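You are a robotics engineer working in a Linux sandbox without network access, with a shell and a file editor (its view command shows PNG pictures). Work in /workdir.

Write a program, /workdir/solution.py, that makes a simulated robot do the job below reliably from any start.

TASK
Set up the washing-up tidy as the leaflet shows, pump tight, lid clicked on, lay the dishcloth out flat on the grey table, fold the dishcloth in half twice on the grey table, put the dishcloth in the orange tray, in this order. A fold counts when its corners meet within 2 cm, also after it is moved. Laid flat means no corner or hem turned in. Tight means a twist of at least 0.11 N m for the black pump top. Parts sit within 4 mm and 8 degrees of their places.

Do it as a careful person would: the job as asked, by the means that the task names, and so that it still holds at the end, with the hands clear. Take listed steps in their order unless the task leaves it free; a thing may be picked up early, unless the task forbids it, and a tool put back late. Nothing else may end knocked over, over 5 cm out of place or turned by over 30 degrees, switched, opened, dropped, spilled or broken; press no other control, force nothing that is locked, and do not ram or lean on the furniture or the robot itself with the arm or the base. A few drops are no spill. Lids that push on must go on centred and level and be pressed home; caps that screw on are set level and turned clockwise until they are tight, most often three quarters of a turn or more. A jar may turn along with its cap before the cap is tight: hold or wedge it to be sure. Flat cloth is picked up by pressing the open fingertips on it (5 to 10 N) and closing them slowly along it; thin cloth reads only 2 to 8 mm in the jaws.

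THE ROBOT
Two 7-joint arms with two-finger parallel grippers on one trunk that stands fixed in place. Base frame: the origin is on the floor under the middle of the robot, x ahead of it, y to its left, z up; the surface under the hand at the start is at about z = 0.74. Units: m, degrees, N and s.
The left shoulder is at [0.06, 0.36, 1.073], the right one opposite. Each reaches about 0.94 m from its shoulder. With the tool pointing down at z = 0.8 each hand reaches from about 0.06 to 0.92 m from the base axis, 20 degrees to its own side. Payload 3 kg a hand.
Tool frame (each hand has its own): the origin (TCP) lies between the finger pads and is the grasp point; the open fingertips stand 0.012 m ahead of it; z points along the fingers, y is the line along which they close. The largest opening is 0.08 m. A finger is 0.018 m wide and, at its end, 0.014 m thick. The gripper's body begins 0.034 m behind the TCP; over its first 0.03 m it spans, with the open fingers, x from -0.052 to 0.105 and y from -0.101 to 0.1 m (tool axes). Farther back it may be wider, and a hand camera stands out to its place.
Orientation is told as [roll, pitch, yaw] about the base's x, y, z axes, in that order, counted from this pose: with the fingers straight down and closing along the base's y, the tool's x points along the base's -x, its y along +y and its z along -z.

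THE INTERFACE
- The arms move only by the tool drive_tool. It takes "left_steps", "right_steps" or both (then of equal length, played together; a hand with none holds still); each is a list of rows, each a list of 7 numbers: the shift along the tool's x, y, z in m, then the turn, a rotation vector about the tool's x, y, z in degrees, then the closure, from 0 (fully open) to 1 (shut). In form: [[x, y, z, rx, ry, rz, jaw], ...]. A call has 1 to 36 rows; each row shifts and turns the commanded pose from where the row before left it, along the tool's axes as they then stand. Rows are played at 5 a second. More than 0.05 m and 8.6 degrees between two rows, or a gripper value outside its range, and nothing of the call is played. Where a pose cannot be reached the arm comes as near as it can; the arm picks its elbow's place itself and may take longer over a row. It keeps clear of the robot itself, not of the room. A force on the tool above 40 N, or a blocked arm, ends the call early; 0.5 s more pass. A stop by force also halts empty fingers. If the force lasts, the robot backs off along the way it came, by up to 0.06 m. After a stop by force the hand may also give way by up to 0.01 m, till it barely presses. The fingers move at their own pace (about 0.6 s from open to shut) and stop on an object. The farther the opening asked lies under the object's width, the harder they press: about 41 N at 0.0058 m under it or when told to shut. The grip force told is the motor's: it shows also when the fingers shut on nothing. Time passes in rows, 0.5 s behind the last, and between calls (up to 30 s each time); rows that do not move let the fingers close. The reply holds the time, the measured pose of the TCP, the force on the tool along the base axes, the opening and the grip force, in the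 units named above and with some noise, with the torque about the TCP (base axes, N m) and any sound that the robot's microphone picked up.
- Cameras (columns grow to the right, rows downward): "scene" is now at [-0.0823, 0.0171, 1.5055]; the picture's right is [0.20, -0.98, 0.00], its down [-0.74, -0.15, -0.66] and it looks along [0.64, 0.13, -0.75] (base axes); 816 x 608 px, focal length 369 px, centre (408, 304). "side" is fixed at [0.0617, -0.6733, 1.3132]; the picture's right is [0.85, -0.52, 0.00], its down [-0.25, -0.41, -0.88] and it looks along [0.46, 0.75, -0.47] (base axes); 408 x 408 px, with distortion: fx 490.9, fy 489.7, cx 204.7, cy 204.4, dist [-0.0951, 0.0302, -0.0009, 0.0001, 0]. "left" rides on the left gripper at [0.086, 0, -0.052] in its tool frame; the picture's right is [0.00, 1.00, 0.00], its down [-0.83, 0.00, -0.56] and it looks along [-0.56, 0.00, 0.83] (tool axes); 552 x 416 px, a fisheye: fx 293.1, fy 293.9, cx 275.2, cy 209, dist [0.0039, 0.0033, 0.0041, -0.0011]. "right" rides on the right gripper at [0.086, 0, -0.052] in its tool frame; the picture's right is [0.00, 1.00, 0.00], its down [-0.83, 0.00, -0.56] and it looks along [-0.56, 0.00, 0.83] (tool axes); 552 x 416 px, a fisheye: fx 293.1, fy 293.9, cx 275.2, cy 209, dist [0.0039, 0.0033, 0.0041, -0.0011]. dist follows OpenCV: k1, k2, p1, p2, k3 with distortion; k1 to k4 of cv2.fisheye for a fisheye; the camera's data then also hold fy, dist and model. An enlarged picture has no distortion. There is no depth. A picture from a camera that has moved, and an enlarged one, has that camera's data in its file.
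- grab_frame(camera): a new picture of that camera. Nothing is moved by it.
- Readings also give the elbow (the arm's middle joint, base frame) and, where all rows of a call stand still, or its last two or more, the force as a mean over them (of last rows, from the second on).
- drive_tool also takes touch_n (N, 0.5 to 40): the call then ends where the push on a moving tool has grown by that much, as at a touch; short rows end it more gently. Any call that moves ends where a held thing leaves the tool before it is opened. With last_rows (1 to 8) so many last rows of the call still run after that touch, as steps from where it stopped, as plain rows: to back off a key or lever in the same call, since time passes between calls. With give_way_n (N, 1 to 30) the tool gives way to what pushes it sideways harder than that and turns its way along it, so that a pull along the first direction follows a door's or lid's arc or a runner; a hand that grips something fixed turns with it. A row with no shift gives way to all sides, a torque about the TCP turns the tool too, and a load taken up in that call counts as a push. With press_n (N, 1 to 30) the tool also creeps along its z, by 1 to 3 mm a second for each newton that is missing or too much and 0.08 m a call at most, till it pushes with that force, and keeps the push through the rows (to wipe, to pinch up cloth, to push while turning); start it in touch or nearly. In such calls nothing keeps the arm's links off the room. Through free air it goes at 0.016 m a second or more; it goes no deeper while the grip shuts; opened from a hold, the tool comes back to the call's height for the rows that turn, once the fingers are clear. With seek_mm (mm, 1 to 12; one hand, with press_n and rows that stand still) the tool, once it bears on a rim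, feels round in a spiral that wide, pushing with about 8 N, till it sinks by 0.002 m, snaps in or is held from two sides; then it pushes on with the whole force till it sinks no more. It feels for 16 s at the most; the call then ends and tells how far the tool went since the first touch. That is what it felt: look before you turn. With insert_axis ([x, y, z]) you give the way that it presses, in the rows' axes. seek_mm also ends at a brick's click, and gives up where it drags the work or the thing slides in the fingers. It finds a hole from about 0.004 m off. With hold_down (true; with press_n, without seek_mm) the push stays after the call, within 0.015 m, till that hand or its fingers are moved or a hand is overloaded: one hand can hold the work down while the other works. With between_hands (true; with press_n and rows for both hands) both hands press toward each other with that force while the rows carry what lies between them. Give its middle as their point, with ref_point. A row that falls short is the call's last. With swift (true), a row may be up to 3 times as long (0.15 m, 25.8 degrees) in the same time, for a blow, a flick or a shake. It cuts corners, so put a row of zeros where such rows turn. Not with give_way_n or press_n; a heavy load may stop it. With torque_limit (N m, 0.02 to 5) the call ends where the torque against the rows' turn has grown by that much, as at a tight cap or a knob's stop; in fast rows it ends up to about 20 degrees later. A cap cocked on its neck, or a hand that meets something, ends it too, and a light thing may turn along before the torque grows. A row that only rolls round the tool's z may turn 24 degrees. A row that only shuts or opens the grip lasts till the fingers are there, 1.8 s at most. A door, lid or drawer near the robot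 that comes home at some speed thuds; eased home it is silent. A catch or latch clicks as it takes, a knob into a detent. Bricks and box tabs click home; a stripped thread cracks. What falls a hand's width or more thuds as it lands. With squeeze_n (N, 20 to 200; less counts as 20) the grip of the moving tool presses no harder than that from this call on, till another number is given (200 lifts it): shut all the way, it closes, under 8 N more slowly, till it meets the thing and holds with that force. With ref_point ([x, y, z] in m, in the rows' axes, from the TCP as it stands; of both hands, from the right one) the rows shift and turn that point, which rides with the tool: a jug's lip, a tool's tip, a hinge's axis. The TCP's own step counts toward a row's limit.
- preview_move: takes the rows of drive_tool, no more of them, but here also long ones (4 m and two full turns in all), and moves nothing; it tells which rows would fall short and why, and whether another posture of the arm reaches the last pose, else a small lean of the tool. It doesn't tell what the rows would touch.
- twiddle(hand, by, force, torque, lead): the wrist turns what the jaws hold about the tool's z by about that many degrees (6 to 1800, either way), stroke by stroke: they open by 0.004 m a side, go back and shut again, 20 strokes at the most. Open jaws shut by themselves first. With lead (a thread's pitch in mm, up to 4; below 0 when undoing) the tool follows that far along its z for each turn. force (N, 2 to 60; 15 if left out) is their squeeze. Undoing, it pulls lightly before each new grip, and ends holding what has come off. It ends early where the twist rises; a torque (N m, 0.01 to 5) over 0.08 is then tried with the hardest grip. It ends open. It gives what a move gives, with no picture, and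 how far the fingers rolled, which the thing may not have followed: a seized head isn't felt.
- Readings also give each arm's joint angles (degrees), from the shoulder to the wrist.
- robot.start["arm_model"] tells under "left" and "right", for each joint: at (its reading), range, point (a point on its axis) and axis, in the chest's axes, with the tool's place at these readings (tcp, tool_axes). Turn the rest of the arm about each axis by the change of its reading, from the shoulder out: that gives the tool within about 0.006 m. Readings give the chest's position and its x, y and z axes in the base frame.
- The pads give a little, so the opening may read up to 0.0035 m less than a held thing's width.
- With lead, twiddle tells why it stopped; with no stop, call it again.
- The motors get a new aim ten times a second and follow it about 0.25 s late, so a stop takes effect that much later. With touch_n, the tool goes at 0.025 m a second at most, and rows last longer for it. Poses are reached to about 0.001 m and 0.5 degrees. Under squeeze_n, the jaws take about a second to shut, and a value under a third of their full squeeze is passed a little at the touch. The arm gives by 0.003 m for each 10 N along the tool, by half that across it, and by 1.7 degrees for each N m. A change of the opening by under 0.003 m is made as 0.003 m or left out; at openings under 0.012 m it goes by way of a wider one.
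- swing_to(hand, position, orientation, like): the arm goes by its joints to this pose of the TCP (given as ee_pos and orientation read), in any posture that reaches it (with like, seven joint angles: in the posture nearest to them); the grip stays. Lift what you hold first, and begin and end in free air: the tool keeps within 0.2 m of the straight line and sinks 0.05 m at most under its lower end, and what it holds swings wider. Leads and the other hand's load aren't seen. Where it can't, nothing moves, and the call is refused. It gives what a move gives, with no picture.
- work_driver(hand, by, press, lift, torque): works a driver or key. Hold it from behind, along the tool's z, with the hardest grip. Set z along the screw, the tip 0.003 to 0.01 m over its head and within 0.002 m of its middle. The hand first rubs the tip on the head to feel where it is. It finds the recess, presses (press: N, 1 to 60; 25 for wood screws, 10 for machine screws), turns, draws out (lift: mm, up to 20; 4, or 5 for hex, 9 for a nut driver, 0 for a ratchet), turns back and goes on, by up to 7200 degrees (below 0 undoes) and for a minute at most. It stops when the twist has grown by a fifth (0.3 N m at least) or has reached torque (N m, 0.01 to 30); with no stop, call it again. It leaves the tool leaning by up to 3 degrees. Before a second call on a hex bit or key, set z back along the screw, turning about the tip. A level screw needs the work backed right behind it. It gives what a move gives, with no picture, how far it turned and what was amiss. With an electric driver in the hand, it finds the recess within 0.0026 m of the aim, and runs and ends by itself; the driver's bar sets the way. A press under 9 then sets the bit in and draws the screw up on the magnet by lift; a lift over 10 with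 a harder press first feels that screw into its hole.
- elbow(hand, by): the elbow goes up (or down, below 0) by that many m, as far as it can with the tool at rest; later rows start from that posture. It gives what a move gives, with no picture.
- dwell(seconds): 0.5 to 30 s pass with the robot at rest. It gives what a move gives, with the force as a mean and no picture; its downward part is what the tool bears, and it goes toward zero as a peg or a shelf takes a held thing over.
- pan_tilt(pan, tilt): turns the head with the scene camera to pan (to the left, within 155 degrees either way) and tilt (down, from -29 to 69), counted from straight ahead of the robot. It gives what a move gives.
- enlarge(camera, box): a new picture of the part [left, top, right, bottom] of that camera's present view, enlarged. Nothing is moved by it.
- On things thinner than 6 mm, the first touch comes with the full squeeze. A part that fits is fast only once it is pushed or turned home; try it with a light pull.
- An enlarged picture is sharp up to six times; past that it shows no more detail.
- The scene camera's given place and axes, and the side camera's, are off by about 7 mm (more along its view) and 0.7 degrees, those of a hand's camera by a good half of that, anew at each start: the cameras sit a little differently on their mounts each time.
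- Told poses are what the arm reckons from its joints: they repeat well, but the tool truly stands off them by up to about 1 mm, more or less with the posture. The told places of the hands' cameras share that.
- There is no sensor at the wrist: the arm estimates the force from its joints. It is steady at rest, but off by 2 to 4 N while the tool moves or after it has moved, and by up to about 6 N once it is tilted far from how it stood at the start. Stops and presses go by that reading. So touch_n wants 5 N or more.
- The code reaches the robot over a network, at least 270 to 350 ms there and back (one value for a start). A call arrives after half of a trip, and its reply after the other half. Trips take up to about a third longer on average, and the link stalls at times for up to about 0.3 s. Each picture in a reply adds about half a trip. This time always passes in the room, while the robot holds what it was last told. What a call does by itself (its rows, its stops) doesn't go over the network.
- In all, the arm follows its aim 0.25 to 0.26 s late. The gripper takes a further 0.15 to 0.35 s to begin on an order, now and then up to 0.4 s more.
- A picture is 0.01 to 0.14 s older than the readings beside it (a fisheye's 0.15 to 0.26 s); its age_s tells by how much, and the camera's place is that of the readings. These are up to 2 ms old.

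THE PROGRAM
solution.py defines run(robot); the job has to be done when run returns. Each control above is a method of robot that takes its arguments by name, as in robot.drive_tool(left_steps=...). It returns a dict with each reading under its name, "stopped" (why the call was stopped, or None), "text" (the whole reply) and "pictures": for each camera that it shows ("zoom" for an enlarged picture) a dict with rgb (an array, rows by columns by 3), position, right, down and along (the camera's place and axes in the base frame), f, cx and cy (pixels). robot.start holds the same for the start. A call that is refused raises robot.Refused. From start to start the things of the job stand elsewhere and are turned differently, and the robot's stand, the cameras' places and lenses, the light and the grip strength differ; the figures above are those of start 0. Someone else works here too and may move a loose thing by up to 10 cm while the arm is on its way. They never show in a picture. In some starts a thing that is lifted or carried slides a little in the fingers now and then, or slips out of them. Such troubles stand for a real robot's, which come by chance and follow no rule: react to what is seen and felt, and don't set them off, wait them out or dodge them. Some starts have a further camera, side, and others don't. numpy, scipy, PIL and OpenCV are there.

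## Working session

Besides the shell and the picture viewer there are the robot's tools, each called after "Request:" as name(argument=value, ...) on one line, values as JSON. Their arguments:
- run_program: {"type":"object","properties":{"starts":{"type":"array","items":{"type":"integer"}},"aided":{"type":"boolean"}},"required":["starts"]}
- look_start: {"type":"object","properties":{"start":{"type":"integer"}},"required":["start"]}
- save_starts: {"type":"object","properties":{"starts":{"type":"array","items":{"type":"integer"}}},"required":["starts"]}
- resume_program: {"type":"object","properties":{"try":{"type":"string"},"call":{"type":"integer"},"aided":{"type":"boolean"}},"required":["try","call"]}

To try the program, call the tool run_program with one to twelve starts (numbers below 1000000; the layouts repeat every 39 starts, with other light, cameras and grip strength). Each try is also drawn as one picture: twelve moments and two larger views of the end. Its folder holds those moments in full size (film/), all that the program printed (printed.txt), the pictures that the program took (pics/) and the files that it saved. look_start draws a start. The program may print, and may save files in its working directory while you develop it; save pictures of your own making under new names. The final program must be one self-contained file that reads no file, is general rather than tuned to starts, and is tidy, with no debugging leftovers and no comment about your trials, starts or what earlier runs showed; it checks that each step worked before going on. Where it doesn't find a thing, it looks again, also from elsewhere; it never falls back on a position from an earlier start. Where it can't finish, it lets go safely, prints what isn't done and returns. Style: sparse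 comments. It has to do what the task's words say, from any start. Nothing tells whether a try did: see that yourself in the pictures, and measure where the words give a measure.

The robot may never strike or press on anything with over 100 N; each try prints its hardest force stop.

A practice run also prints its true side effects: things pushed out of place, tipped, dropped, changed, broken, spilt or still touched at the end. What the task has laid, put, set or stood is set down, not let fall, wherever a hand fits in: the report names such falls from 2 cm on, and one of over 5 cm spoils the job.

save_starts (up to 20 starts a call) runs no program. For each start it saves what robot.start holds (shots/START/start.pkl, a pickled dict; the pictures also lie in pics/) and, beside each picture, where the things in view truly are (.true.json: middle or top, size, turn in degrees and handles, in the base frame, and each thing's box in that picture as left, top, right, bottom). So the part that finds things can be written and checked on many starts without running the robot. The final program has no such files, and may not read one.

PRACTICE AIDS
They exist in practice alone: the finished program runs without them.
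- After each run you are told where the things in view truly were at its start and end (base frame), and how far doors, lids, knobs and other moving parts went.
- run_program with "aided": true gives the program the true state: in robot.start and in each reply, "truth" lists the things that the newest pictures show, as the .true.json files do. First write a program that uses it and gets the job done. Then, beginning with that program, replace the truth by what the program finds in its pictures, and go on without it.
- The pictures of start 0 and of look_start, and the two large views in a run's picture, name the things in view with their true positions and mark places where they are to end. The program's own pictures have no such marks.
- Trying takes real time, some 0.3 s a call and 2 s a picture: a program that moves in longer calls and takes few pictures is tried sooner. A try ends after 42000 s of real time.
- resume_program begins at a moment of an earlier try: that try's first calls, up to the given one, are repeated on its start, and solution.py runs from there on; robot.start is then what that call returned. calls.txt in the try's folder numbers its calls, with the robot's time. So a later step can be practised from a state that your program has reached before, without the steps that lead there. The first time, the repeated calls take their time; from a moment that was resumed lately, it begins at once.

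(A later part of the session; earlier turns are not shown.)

View /workdir/dev/v/a.png

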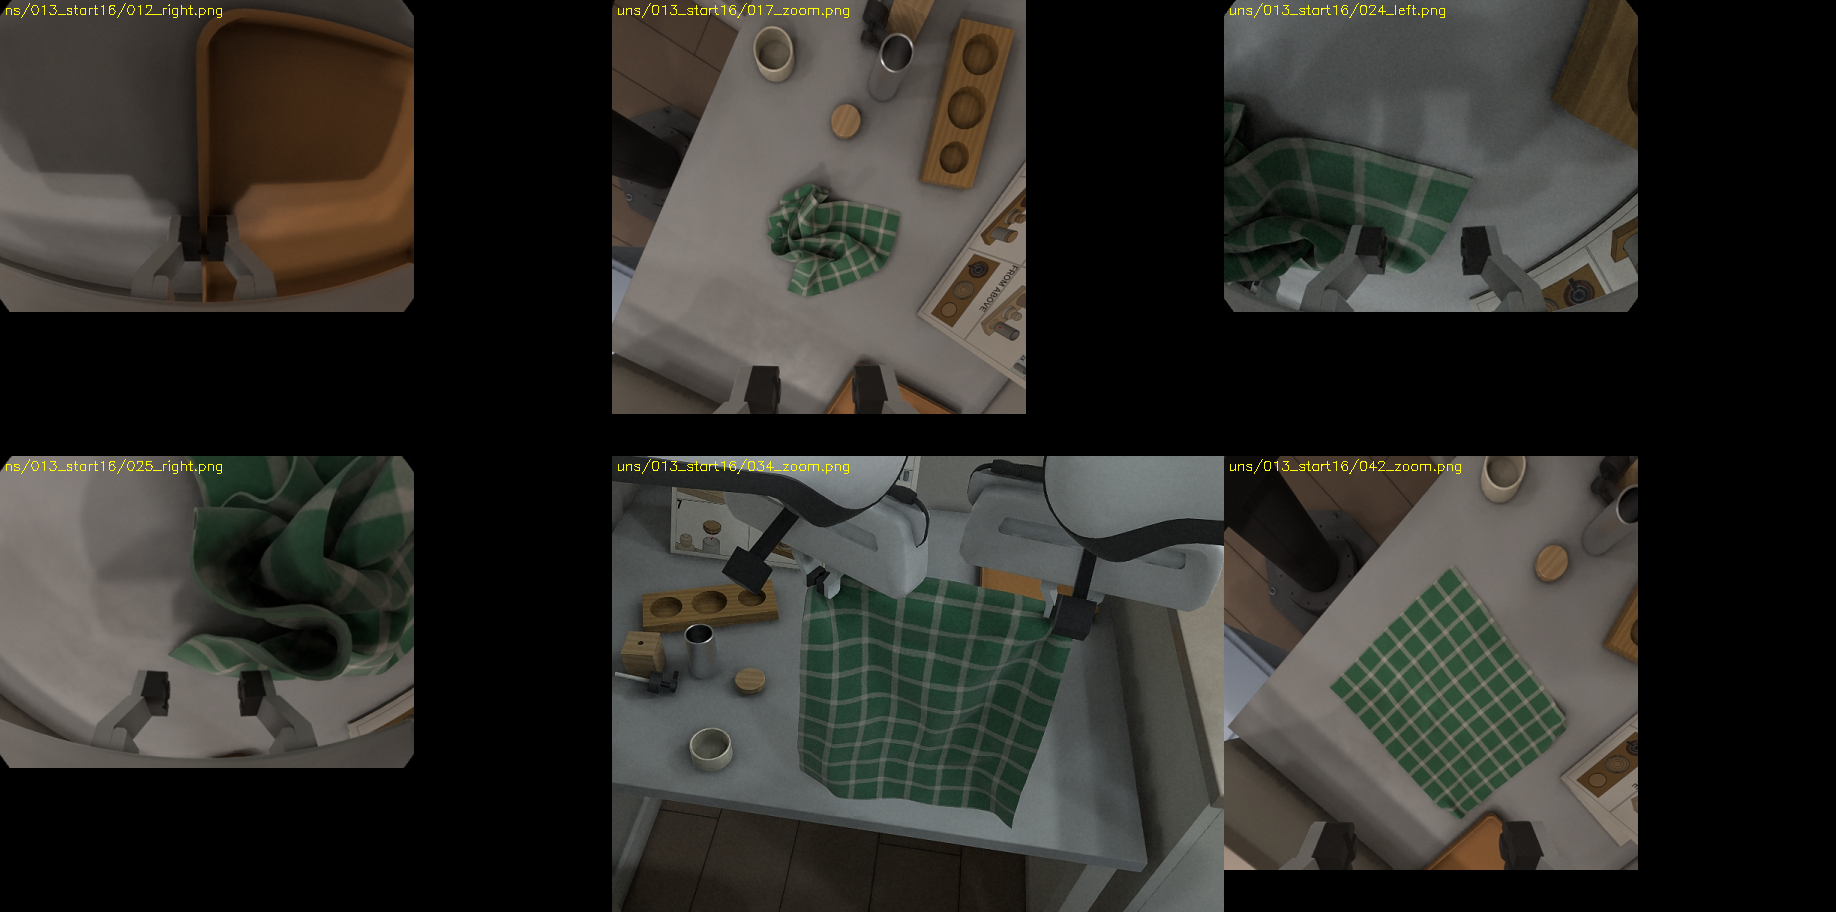

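```bash
cd /workdir; ls -la . src dev; cat src/a_core.py
```

```text
.:
total 84
drwxr-xr-x  8 agent agent  4096 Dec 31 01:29 .
drwxr-xr-x 22 root  root   4096 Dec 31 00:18 ..
drwxr-xr-x  4 agent agent  4096 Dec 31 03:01 dev
drwxr-xr-x  2 agent agent  4096 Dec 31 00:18 pics
drwxr-xr-x 56 agent agent  4096 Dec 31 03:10 runs
drwxr-xr-x 22 agent agent  4096 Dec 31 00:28 shots
-rw-r--r--  1 agent agent 51788 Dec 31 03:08 solution.py
drwxr-xr-x  2 agent agent  4096 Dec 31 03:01 src
drwxr-xr-x  3 agent agent  4096 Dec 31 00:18 start0

dev:
total 172
drwxr-xr-x 4 agent agent  4096 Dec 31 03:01 .
drwxr-xr-x 8 agent agent  4096 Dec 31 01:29 ..
drwxr-xr-x 2 agent agent  4096 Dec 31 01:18 __pycache__
-rw-r--r-- 1 agent agent  3857 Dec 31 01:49 aided.py
-rw-r--r-- 1 agent agent  8801 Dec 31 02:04 asm0.py
-rw-r--r-- 1 agent agent   654 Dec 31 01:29 build.py
-rw-r--r-- 1 agent agent 20274 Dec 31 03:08 cl0.py
-rw-r--r-- 1 agent agent  2498 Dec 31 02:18 devhead.py
-rw-r--r-- 1 agent agent  1290 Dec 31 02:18 exp1.py
-rw-r--r-- 1 agent agent  1666 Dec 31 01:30 fake.py
-rw-r--r-- 1 agent agent   736 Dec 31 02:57 g1.py
-rw-r--r-- 1 agent agent   951 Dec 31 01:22 kin0.py
-rw-r--r-- 1 agent agent  1411 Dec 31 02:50 lay.py
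-rw-r--r-- 1 agent agent  1192 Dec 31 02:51 lay2.py
-rwxr-xr-x 1 agent agent   105 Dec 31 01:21 lg.sh
-rw-r--r-- 1 agent agent  5621 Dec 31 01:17 lib0.py
-rw-r--r-- 1 agent agent 51788 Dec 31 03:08 mod.py
-rw-r--r-- 1 agent agent   243 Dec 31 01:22 pic.py
-rw-r--r-- 1 agent agent   186 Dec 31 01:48 rec.py
-rw-r--r-- 1 agent agent   864 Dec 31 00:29 sheet.py
-rw-r--r-- 1 agent agent  1119 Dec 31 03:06 t1.py
-rw-r--r-- 1 agent agent   278 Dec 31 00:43 truth.py
-rw-r--r-- 1 agent agent  1209 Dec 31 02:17 tw.py
drwxr-xr-x 2 agent agent  4096 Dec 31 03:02 v

src:
total 36
drwxr-xr-x 2 agent agent  4096 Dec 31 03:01 .
drwxr-xr-x 8 agent agent  4096 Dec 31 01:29 ..
-rw-r--r-- 1 agent agent 19664 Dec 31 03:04 a_core.py
-rw-r--r-- 1 agent agent  2619 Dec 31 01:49 b_room.py
-rw-r--r-- 1 agent agent  2865 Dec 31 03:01 c_view.py
"""Sets up the washing-up tidy, lays the dishcloth flat, folds it twice and puts it in the tray."""
from collections import namedtuple

import cv2
import numpy as np
from scipy import ndimage
from scipy.optimize import least_squares
from scipy.spatial.transform import Rotation

TABLE = 0.74
UP = np.array([0.0, 0.0, 1.0])
OPEN = 0.08
GIVE = 0.00045  # m per N that the arm yields downward


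class Trouble(Exception):
    """A step did not work out."""


# ---------------------------------------------------------------- geometry

def vec(*parts):
    return np.hstack(parts).astype(float)


def norm(v):
    return np.linalg.norm(v, axis=-1)


def unit(v):
    return v / np.maximum(norm(v), 1e-12)[..., None]


def wrap(angle, period=360.0):
    return (angle + period / 2) % period - period / 2


def heading(angle):
    a = np.radians(angle)
    return np.stack([np.cos(a), np.sin(a), np.zeros_like(a)], -1)


def bearing(v):
    return np.degrees(np.arctan2(v[..., 1], v[..., 0]))


def at_height(p, z):
    return vec(p[:2], z)


def spin(rotvec):
    return Rotation.from_rotvec(rotvec, degrees=True).as_matrix()


def spin_of(matrix):
    return Rotation.from_matrix(matrix).as_rotvec(degrees=True)


def tool_axes(yaw, pitch=0.0, roll=0.0):
    return Rotation.from_euler('xyz', [roll, pitch, yaw], degrees=True).as_matrix() * [-1, 1, -1]


def apply(matrix, v):
    return (matrix @ v[..., None])[..., 0]


def lattice(*ranges):
    return np.stack(np.meshgrid(*ranges, indexing='ij'), -1).reshape(-1, len(ranges))


def balls(points, radius=0.0):
    points = np.atleast_2d(points)
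    return np.c_[points, np.full(len(points), radius)]


# ---------------------------------------------------------------- obstacles

def box(centre, size, axes=np.eye(3)):
    def distance(points):
        d = np.abs((points - centre) @ axes) - np.asarray(size) / 2
        return norm(np.maximum(d, 0)) + np.minimum(d.max(-1), 0)
    return distance


def cylinder(foot, axis, radius, low, high):
    def distance(points):
        d = points - foot
        along = d @ axis
        across = np.sqrt(np.maximum((d * d).sum(-1) - along ** 2, 0)) - radius
        beyond = np.maximum(low - along, along - high)
        return np.hypot(np.maximum(across, 0), np.maximum(beyond, 0)) + np.minimum(np.maximum(across, beyond), 0)
    return distance


def half_space(point, normal):
    return lambda points: (points - point) @ normal


def cluster(spheres):
    def distance(points):
        squares = (points ** 2).sum(-1)[..., None] - 2 * points @ spheres[:, :3].T + (spheres[:, :3] ** 2).sum(-1)
        return (np.sqrt(np.maximum(squares, 0)) - spheres[:, 3]).min(-1)
    return distance


def clearance(solids, spheres):
    """Least distance of each set of spheres (..., n, 4) from the solids."""
    least = np.full(spheres.shape[:-2], 1.0)
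    for solid in solids:
        least = np.minimum(least, (solid(spheres[..., :3]) - spheres[..., 3]).min(-1))
    return least


def separation(first, second):
    """Least distance between two sets of spheres (..., n, 4)."""
    a, b = first[..., :3], second[..., :3]
    squares = (a ** 2).sum(-1)[..., :, None] - 2 * a @ np.swapaxes(b, -1, -2) + (b ** 2).sum(-1)[..., None, :]
    return (np.sqrt(np.maximum(squares, 0)) - first[..., :, None, 3] - second[..., None, :, 3]).min((-1, -2))


def carried(spheres, pos, axes):
    centres = spheres[:, :3] @ np.swapaxes(axes, -1, -2) + pos[..., None, :]
    return np.concatenate([centres, np.broadcast_to(spheres[:, 3:], centres.shape[:-1] + (1,))], -1)


def finger_spheres(gap):
    outline = [(0, 0.012), (0.014, 0.012), (0, -0.002), (0.016, -0.002), (0.021, -0.014), (0.027, -0.027)]
    return balls([(x, side * (gap / 2 + y), z) for side in (-1, 1) for x in (-0.009, 0, 0.009) for y, z in outline])


PALM = np.vstack([
    balls(lattice([-0.012, 0.012], np.linspace(-0.093, 0.093, 15), [-0.043]), 0.009),
    balls(lattice([0], np.linspace(-0.082, 0.082, 7), [-0.062, -0.09]), 0.022),
    balls(lattice([-0.043], [-0.008, 0.008], [-0.051, -0.073]), 0.01),
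    balls([(0.094, 0, -0.062)], 0.021),
    balls(np.linspace((0.03, 0, -0.09), (0.075, 0, -0.07), 5), 0.009),
    balls(lattice([0], [0], [-0.125, -0.155, -0.2]), 0.046),
    balls(lattice([0], [-0.075, 0.075], [-0.13]), 0.026)])
HULL = np.vstack([PALM[PALM[:, 3] > 0.02], balls(lattice([0], [-0.035, 0, 0.035], [-0.012]), 0.025), balls((-0.038, 0, -0.062), 0.019)])


# ---------------------------------------------------------------- kinematics

class Chain:
    """Kinematics of one arm, for many postures at once (angles in degrees)."""

    def __init__(self, model, chest, chest_axes, side):
        frame = np.array(chest_axes, float).T
        self.at = np.array(model['at'], float)
        self.low, self.high = np.array(model['range'], float).T
        self.points = np.array(model['point']) @ frame.T + chest
        self.axes = unit(np.array(model['axis']) @ frame.T)
        self.tcp = frame @ model['tcp'] + chest
        self.tool = Rotation.from_matrix(frame @ np.array(model['tool_axes']).T).as_matrix()
        shoulder, _, upper, elbow, wrist, _, last = self.points
        ahead = self.axes[4] * np.sign(self.axes[4] @ (wrist - elbow))
        inward = -side * self.axes[5]
        self.flesh = {
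            2: np.vstack([balls(np.linspace(shoulder, upper, 4)[1:], 0.075), balls(elbow + side * 0.05 * self.axes[3], 0.066)]),
            3: np.vstack([balls(elbow - side * 0.05 * self.axes[3], 0.066), balls(wrist - 0.37 * ahead, 0.07)]),
            4: np.vstack([balls([wrist - d * ahead for d in (0.3, 0.24)], 0.064),
                          balls([wrist - d * ahead + s * inward for d, s in ((0.18, 0.04), (0.12, 0.07), (0.06, 0.08), (0, 0.07))], 0.052)]),
            5: np.vstack([balls(wrist, 0.056), balls(last - 0.045 * self.tool[:, 2], 0.05)])}

    def links(self, q):
        turn, shift, frames = np.eye(3), np.zeros(3), []
        for i in range(7):
            a = np.radians(q[..., i] - self.at[i])[..., None, None]
            k = np.cross(np.eye(3), self.axes[i])
            step = np.eye(3) + np.sin(a) * k + (1 - np.cos(a)) * (k @ k)
            shift = shift + apply(turn, self.points[i] - step @ self.points[i])
            turn = turn @ step
            frames.append((turn, shift))
        return frames

    def pose(self, q):
        turn, shift = self.links(q)[-1]
        return turn @ self.tcp + shift, turn @ self.tool

    def spheres(self, q):
        frames = self.links(q)
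        return np.concatenate([carried(s, frames[i][1], frames[i][0]) for i, s in self.flesh.items()], -2)

    def approach(self, q, pos, axes, rounds, swivel=None):
        """Least joint motion toward the pose; with swivel, the elbow goes that far out of the arm's upright plane."""
        for _ in range(rounds):
            frames = self.links(q)
            points = np.stack([turn @ p + shift for (turn, shift), p in zip(frames, self.points)], -2)
            hinges = np.stack([turn @ a for (turn, _), a in zip(frames, self.axes)], -2)
            turn, shift = frames[-1]
            now = turn @ self.tcp + shift
            twist = 0.5 * np.cross(turn @ self.tool, axes, axis=-2).sum(-1)
            error = np.concatenate([pos - now, 0.3 * twist], -1)
            slope = np.concatenate([np.cross(hinges, now[..., None, :] - points), 0.3 * hinges], -1)
            if swivel is not None:
                across = unit(np.cross(UP, points[..., 4, :] - self.points[0]))
                out = ((points[..., 3, :] - self.points[0]) * across).sum(-1)
                lever = (np.cross(hinges, points[..., 3:4, :] - points) * across[..., None, :]).sum(-1) * (np.arange(7) < 3)
                error = np.concatenate([error, 0.3 * (swivel - out)[..., None]], -1)
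                slope = np.concatenate([slope, 0.3 * lever[..., None]], -1)
            damped = np.swapaxes(slope, -1, -2) @ slope + 2e-5 * np.eye(error.shape[-1])
            step = np.degrees(slope @ np.linalg.solve(damped, error[..., None]))[..., 0]
            q = q + step / np.maximum(np.abs(step).max(-1, keepdims=True) / 25, 1)
        return q

    def solve(self, pos, axes, swivel):
        wrist = pos - 0.207 * axes[..., 2] - self.points[0]
        q = np.zeros(pos.shape[:-1] + (7,)) + [0, 0, 0, 120, 0, 60, 0]
        q[..., 0] = bearing(wrist) * self.axes[0, 2]
        q[..., 1] = np.interp(norm(wrist[..., :2]), [0.3, 0.55, 0.8], [-35, 5, 65])
        q[..., 3] = np.interp(norm(wrist), [0.3, 0.55, 0.8], [165, 125, 45])
        for _ in range(2):
            turn, _ = self.links(q)[-1]
            now = turn @ self.tool
            rest = np.swapaxes(now, -1, -2) @ axes
            roll = np.degrees(np.arctan2(rest[..., 1, 0] - rest[..., 0, 1], rest[..., 0, 0] + rest[..., 1, 1]))
            q[..., 6] += roll * np.sign(self.axes[6] @ self.tool[:, 2])
            q = self.approach(q, pos, axes, 9, swivel)
        middle = (self.low + self.high) / 2
        return self.approach(middle + wrap(q - middle), pos, axes, 3)

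    def follow(self, q, positions, axes):
        """Postures along a path (first index), and for each step whether the arm gets there in comfort."""
        path = []
        for p, a in zip(positions, axes):
            q = self.approach(q, p, a, 3)
            path.append(q)
        path = np.array(path)
        p, a = self.pose(path)
        reached = (norm(p - positions) < 0.001) & (np.abs(a - axes).max((-1, -2)) < 0.01)
        return path, reached & (self.leeway(path) > 3) & (path[..., 3] > 30)

    def leeway(self, q):
        return np.minimum(q - self.low, self.high - q).min(-1)


# ---------------------------------------------------------------- the robot

Pose = namedtuple('Pose', 'pos axes')
Station = namedtuple('Station', 'cost pos axes above q room tag')


class Hand:
    def __init__(self, body, name, side):
        start = body.robot.start
        self.body, self.name, self.side = body, name, side
        self.chain = Chain(start['arm_model'][name], np.array(start['chest position']), start['chest axes'], side)
        self.load = np.zeros((0, 4))
        self.read(start)
        self.aim = Pose(self.pos, self.axes)
        self.jaw = 1.0 if start[name + '_grasp_force'] > 5 else float(np.clip(1 - self.gap / OPEN, 0, 1))

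    def read(self, reply):
        if self.name + '_ee_pos' in reply:
            self.pos, angles, self.force, self.torque, self.q = (
                np.array(reply[f'{self.name}_{key}'], float) for key in ('ee_pos', 'orientation', 'ft_force', 'ft_torque', 'joint angles'))
            self.axes = tool_axes(*angles[::-1])
            self.gap = reply[self.name + '_finger_gap']

    @property
    def other(self):
        return self.body.right if self.side > 0 else self.body.left

    def spheres(self, q, load=None):
        load = self.load if load is None else load
        own = np.vstack([PALM, finger_spheres(self.gap), load])
        return np.concatenate([self.chain.spheres(q), carried(own, *self.chain.pose(q))], -2)

    def hull(self, q):
        return np.concatenate([self.chain.spheres(q), carried(HULL, *self.chain.pose(q))], -2)

    def bulk(self):
        return cluster(self.hull(self.q))

    def stations(self, options, solids, gap, rise, margin=0.003, load=None, near=(), alone=False, keep=40):
        """Ranks tool poses (pos, axes, cost, tag) that can be reached straight down from `rise` above.

        The solids in `near` only have to clear the palm and the arm.
        """
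        pos, axes, cost = (np.array([o[i] for o in options], float) for i in range(3))
        fingers = finger_spheres(gap) if load is None else np.vstack([finger_spheres(gap), load])
        solids, near, mate = list(solids), list(near), [] if alone else [self.other.bulk()]
        room = clearance(solids + near, carried(PALM, pos, axes))
        for share in (0, 0.15, 0.4, 1):
            ok = room > margin
            lifted = pos[ok] + share * rise * UP
            room[ok] = np.minimum(room[ok], clearance(solids, carried(fingers, lifted, axes[ok])))
            if share:
                room[ok] = np.minimum(room[ok], clearance(solids + near, carried(PALM, lifted, axes[ok])))
        wrist = norm(pos - 0.207 * axes[..., 2] - self.chain.points[0])
        usable = np.flatnonzero((room > margin) & (wrist < 0.81))
        order = usable[np.argsort((cost + crowding(room))[usable])]
        found = []
        for first in range(0, len(order), keep):
            swivels = -self.side * np.array([0, 0.07, 0.15, -0.07])
            index = np.repeat(order[first:first + keep], len(swivels))
            swivel = np.tile(swivels, len(index) // len(swivels))
            heights = np.linspace(0, rise, 2 + int(rise / 0.03))[:, None, None] * UP
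            q = self.chain.solve(pos[index], axes[index], swivel)
            path, fine = self.chain.follow(q, pos[index] + heights, np.broadcast_to(axes[index], (len(heights),) + axes[index].shape))
            arm_room = clearance(solids + near + mate, self.chain.spheres(path)).min(0)
            hand_room = clearance(mate, carried(PALM, pos[index] + heights, axes[index])).min(0)
            strain = (np.maximum(15 - self.chain.leeway(path).min(0), 0) / 10 + np.maximum(12 - np.abs(path[..., 5]).min(0), 0) / 6
                      + np.maximum(45 - path[..., 3].min(0), 0) / 15 + np.abs(path[-1] - self.q).max(-1) / 300 + (q[:, 2] / 90) ** 2)
            total = cost[index] + crowding(room[index]) + crowding(np.minimum(arm_room, hand_room) / 2) + strain
            for k in np.flatnonzero(fine.all(0) & (arm_room > margin + 0.003) & (hand_room > 0.01)):
                i = index[k]
                found.append(Station(total[k], pos[i], axes[i], pos[i] + rise * UP, path[-1, k], room[i], options[i][3]))
            if len(found) > 5:
                break
        return sorted(found, key=lambda s: s.cost)

    def swing_room(self, start, end, solids, level):
        """Clearance of a move by the joints, or -1 if it strays or tips what is held."""
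        q = np.linspace(start, end, 3 + int(np.abs(end - start).max() / 4))
        pos, axes = self.chain.pose(q)
        line = np.linspace(pos[0], pos[-1], 20)
        stray = norm(pos[:, None] - line).min(1).max() > 0.17 or pos[:, 2].min() < min(pos[0, 2], pos[-1, 2]) - 0.04
        if stray or (level and (axes[:, 2] @ axes[0, 2]).min() < np.cos(np.radians(level))):
            return -1
        room = clearance(solids, self.spheres(q))
        needed = np.minimum(np.minimum(room[0] + 0.002 * np.arange(len(q)), room[-1] + 0.002 * np.arange(len(q))[::-1]) - 0.003, 0.025)
        return (room - needed).min()

    def route(self, goal, solids, level=None):
        solids = list(solids) + [self.other.bulk()]
        if self.swing_room(self.q, goal, solids, level) > 0:
            return [goal]
        (start_pos, start_axes), (end_pos, end_axes) = self.chain.pose(self.q), self.chain.pose(goal)
        random = np.random.default_rng(0)
        for attempt in range(60):
            count = 1 + attempt % 3
            shares = (np.arange(count) + random.uniform(0.2, 0.8, count) if attempt > 2 else np.arange(count) + 0.5) / count
            q = self.q + shares[:, None] * (goal - self.q)
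            pos = start_pos + shares[:, None] * (end_pos - start_pos)
            pos = pos + [0, -0.03 * self.side, 0.03] + random.uniform(-1, 1, (count, 3)) * min(0.004 * attempt, 0.12) + 0.002 * attempt * UP
            axes = self.chain.pose(q)[1]
            if level:
                lean = np.cross(apply(axes, start_axes[2]), UP)
                axes = spin(np.degrees(np.arcsin(np.clip(norm(lean), 0, 1)))[:, None] * unit(lean)) @ axes
            q = self.chain.approach(q, pos, axes, 8)
            stops = [self.q, *q, goal]
            if self.chain.leeway(q).min() > 3 and all(self.swing_room(a, b, solids, level) > 0 for a, b in zip(stops, stops[1:])):
                return stops[1:]
        return None

    def swing(self, stations, solids, level=None):
        """Goes above the first of the stations to which there is a free way."""
        for station in stations[:8]:
            route = self.route(station.q, solids, level)
            if route is None:
                continue
            try:
                for q in route:
                    pos, axes = (station.above, station.axes) if q is route[-1] else self.chain.pose(q)
                    angles = Rotation.from_matrix(axes * [-1, 1, -1]).as_euler('xyz', degrees=True)
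                    reply = self.body.call('swing_to', hand=self.name, position=pos.tolist(), orientation=angles.tolist(), like=q.tolist())
                    self.aim = Pose(self.pos, self.axes) if reply['stopped'] else Pose(pos, axes)
                    if reply['stopped']:
                        raise Trouble(f'the {self.name} arm was stopped: {reply["stopped"]}')
                return station
            except self.body.robot.Refused as e:
                log('   REFUSED', e)  #DEV
                continue
        raise Trouble(f'there is no free way for the {self.name} arm')

    def rows(self, poses):
        rows = []
        for pos, axes, jaw in poses:
            rows.append([*((pos - self.aim.pos) @ self.aim.axes).tolist(), *spin_of(self.aim.axes.T @ axes).tolist(), float(jaw)])
            self.aim, self.jaw = Pose(pos, axes), float(jaw)
        return rows

    def resync(self, stopped, pressed):
        """Rows count from the commanded pose, which stops and presses shift."""
        if stopped:
            self.aim = Pose(self.pos, self.axes)
        elif pressed:
            self.aim = Pose(self.pos - GIVE * self.force[2] * UP, self.aim.axes)
        elif norm(self.force) < 7 and (norm(self.aim.pos - self.pos) > 0.002 or norm(spin_of(self.aim.axes @ self.axes.T)) > 1.5):
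            self.aim = Pose(self.pos, self.axes)

    def path(self, pos=None, axes=None, step=0.03, turn=7.0, count=1, start=None):
        start = start or self.aim
        shift = np.zeros(3) if pos is None else pos - start[0]
        rotvec = np.zeros(3) if axes is None else spin_of(axes @ start[1].T)
        count = int(max(count, np.ceil(norm(shift) / step), np.ceil(norm(rotvec) / turn)))
        return [(start[0] + s * shift, spin(s * rotvec) @ start[1], self.jaw) for s in np.arange(1, count + 1) / count]

    def move(self, pos=None, axes=None, step=0.03, turn=7.0, count=1, **options):
        return self.body.play({self: self.path(pos, axes, step, turn, count)}, **options)

    def set_gap(self, gap, **options):
        self.jaw = float(np.clip(1 - gap / OPEN, 0, 1))
        return self.move(**options)

    def press(self, force, rows, **options):
        return self.move(count=rows, press_n=force, insert_axis=(-UP @ self.axes).tolist(), **options)


def crowding(room):
    return 3 * np.exp(-np.maximum(room, 0) / 0.007)


class Body:
    def __init__(self, robot):
        self.robot = robot
        self.left, self.right = Hand(self, 'left', 1), Hand(self, 'right', -1)

    def call(self, control, **arguments):
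        reply = getattr(self.robot, control)(**arguments)
        self.left.read(reply)
        self.right.read(reply)
        trace(self, control, arguments, reply)  #DEV
        return reply

    def play(self, paths, **options):
        rows = {hand.name + '_steps': hand.rows(poses) for hand, poses in paths.items()}
        for first in range(0, len(next(iter(rows.values()))), 36):
            reply = self.call('drive_tool', **{key: r[first:first + 36] for key, r in rows.items()}, **options)
            if reply['stopped']:
                break
        for hand in paths:
            hand.resync(reply['stopped'], 'press_n' in options)
        return reply
```

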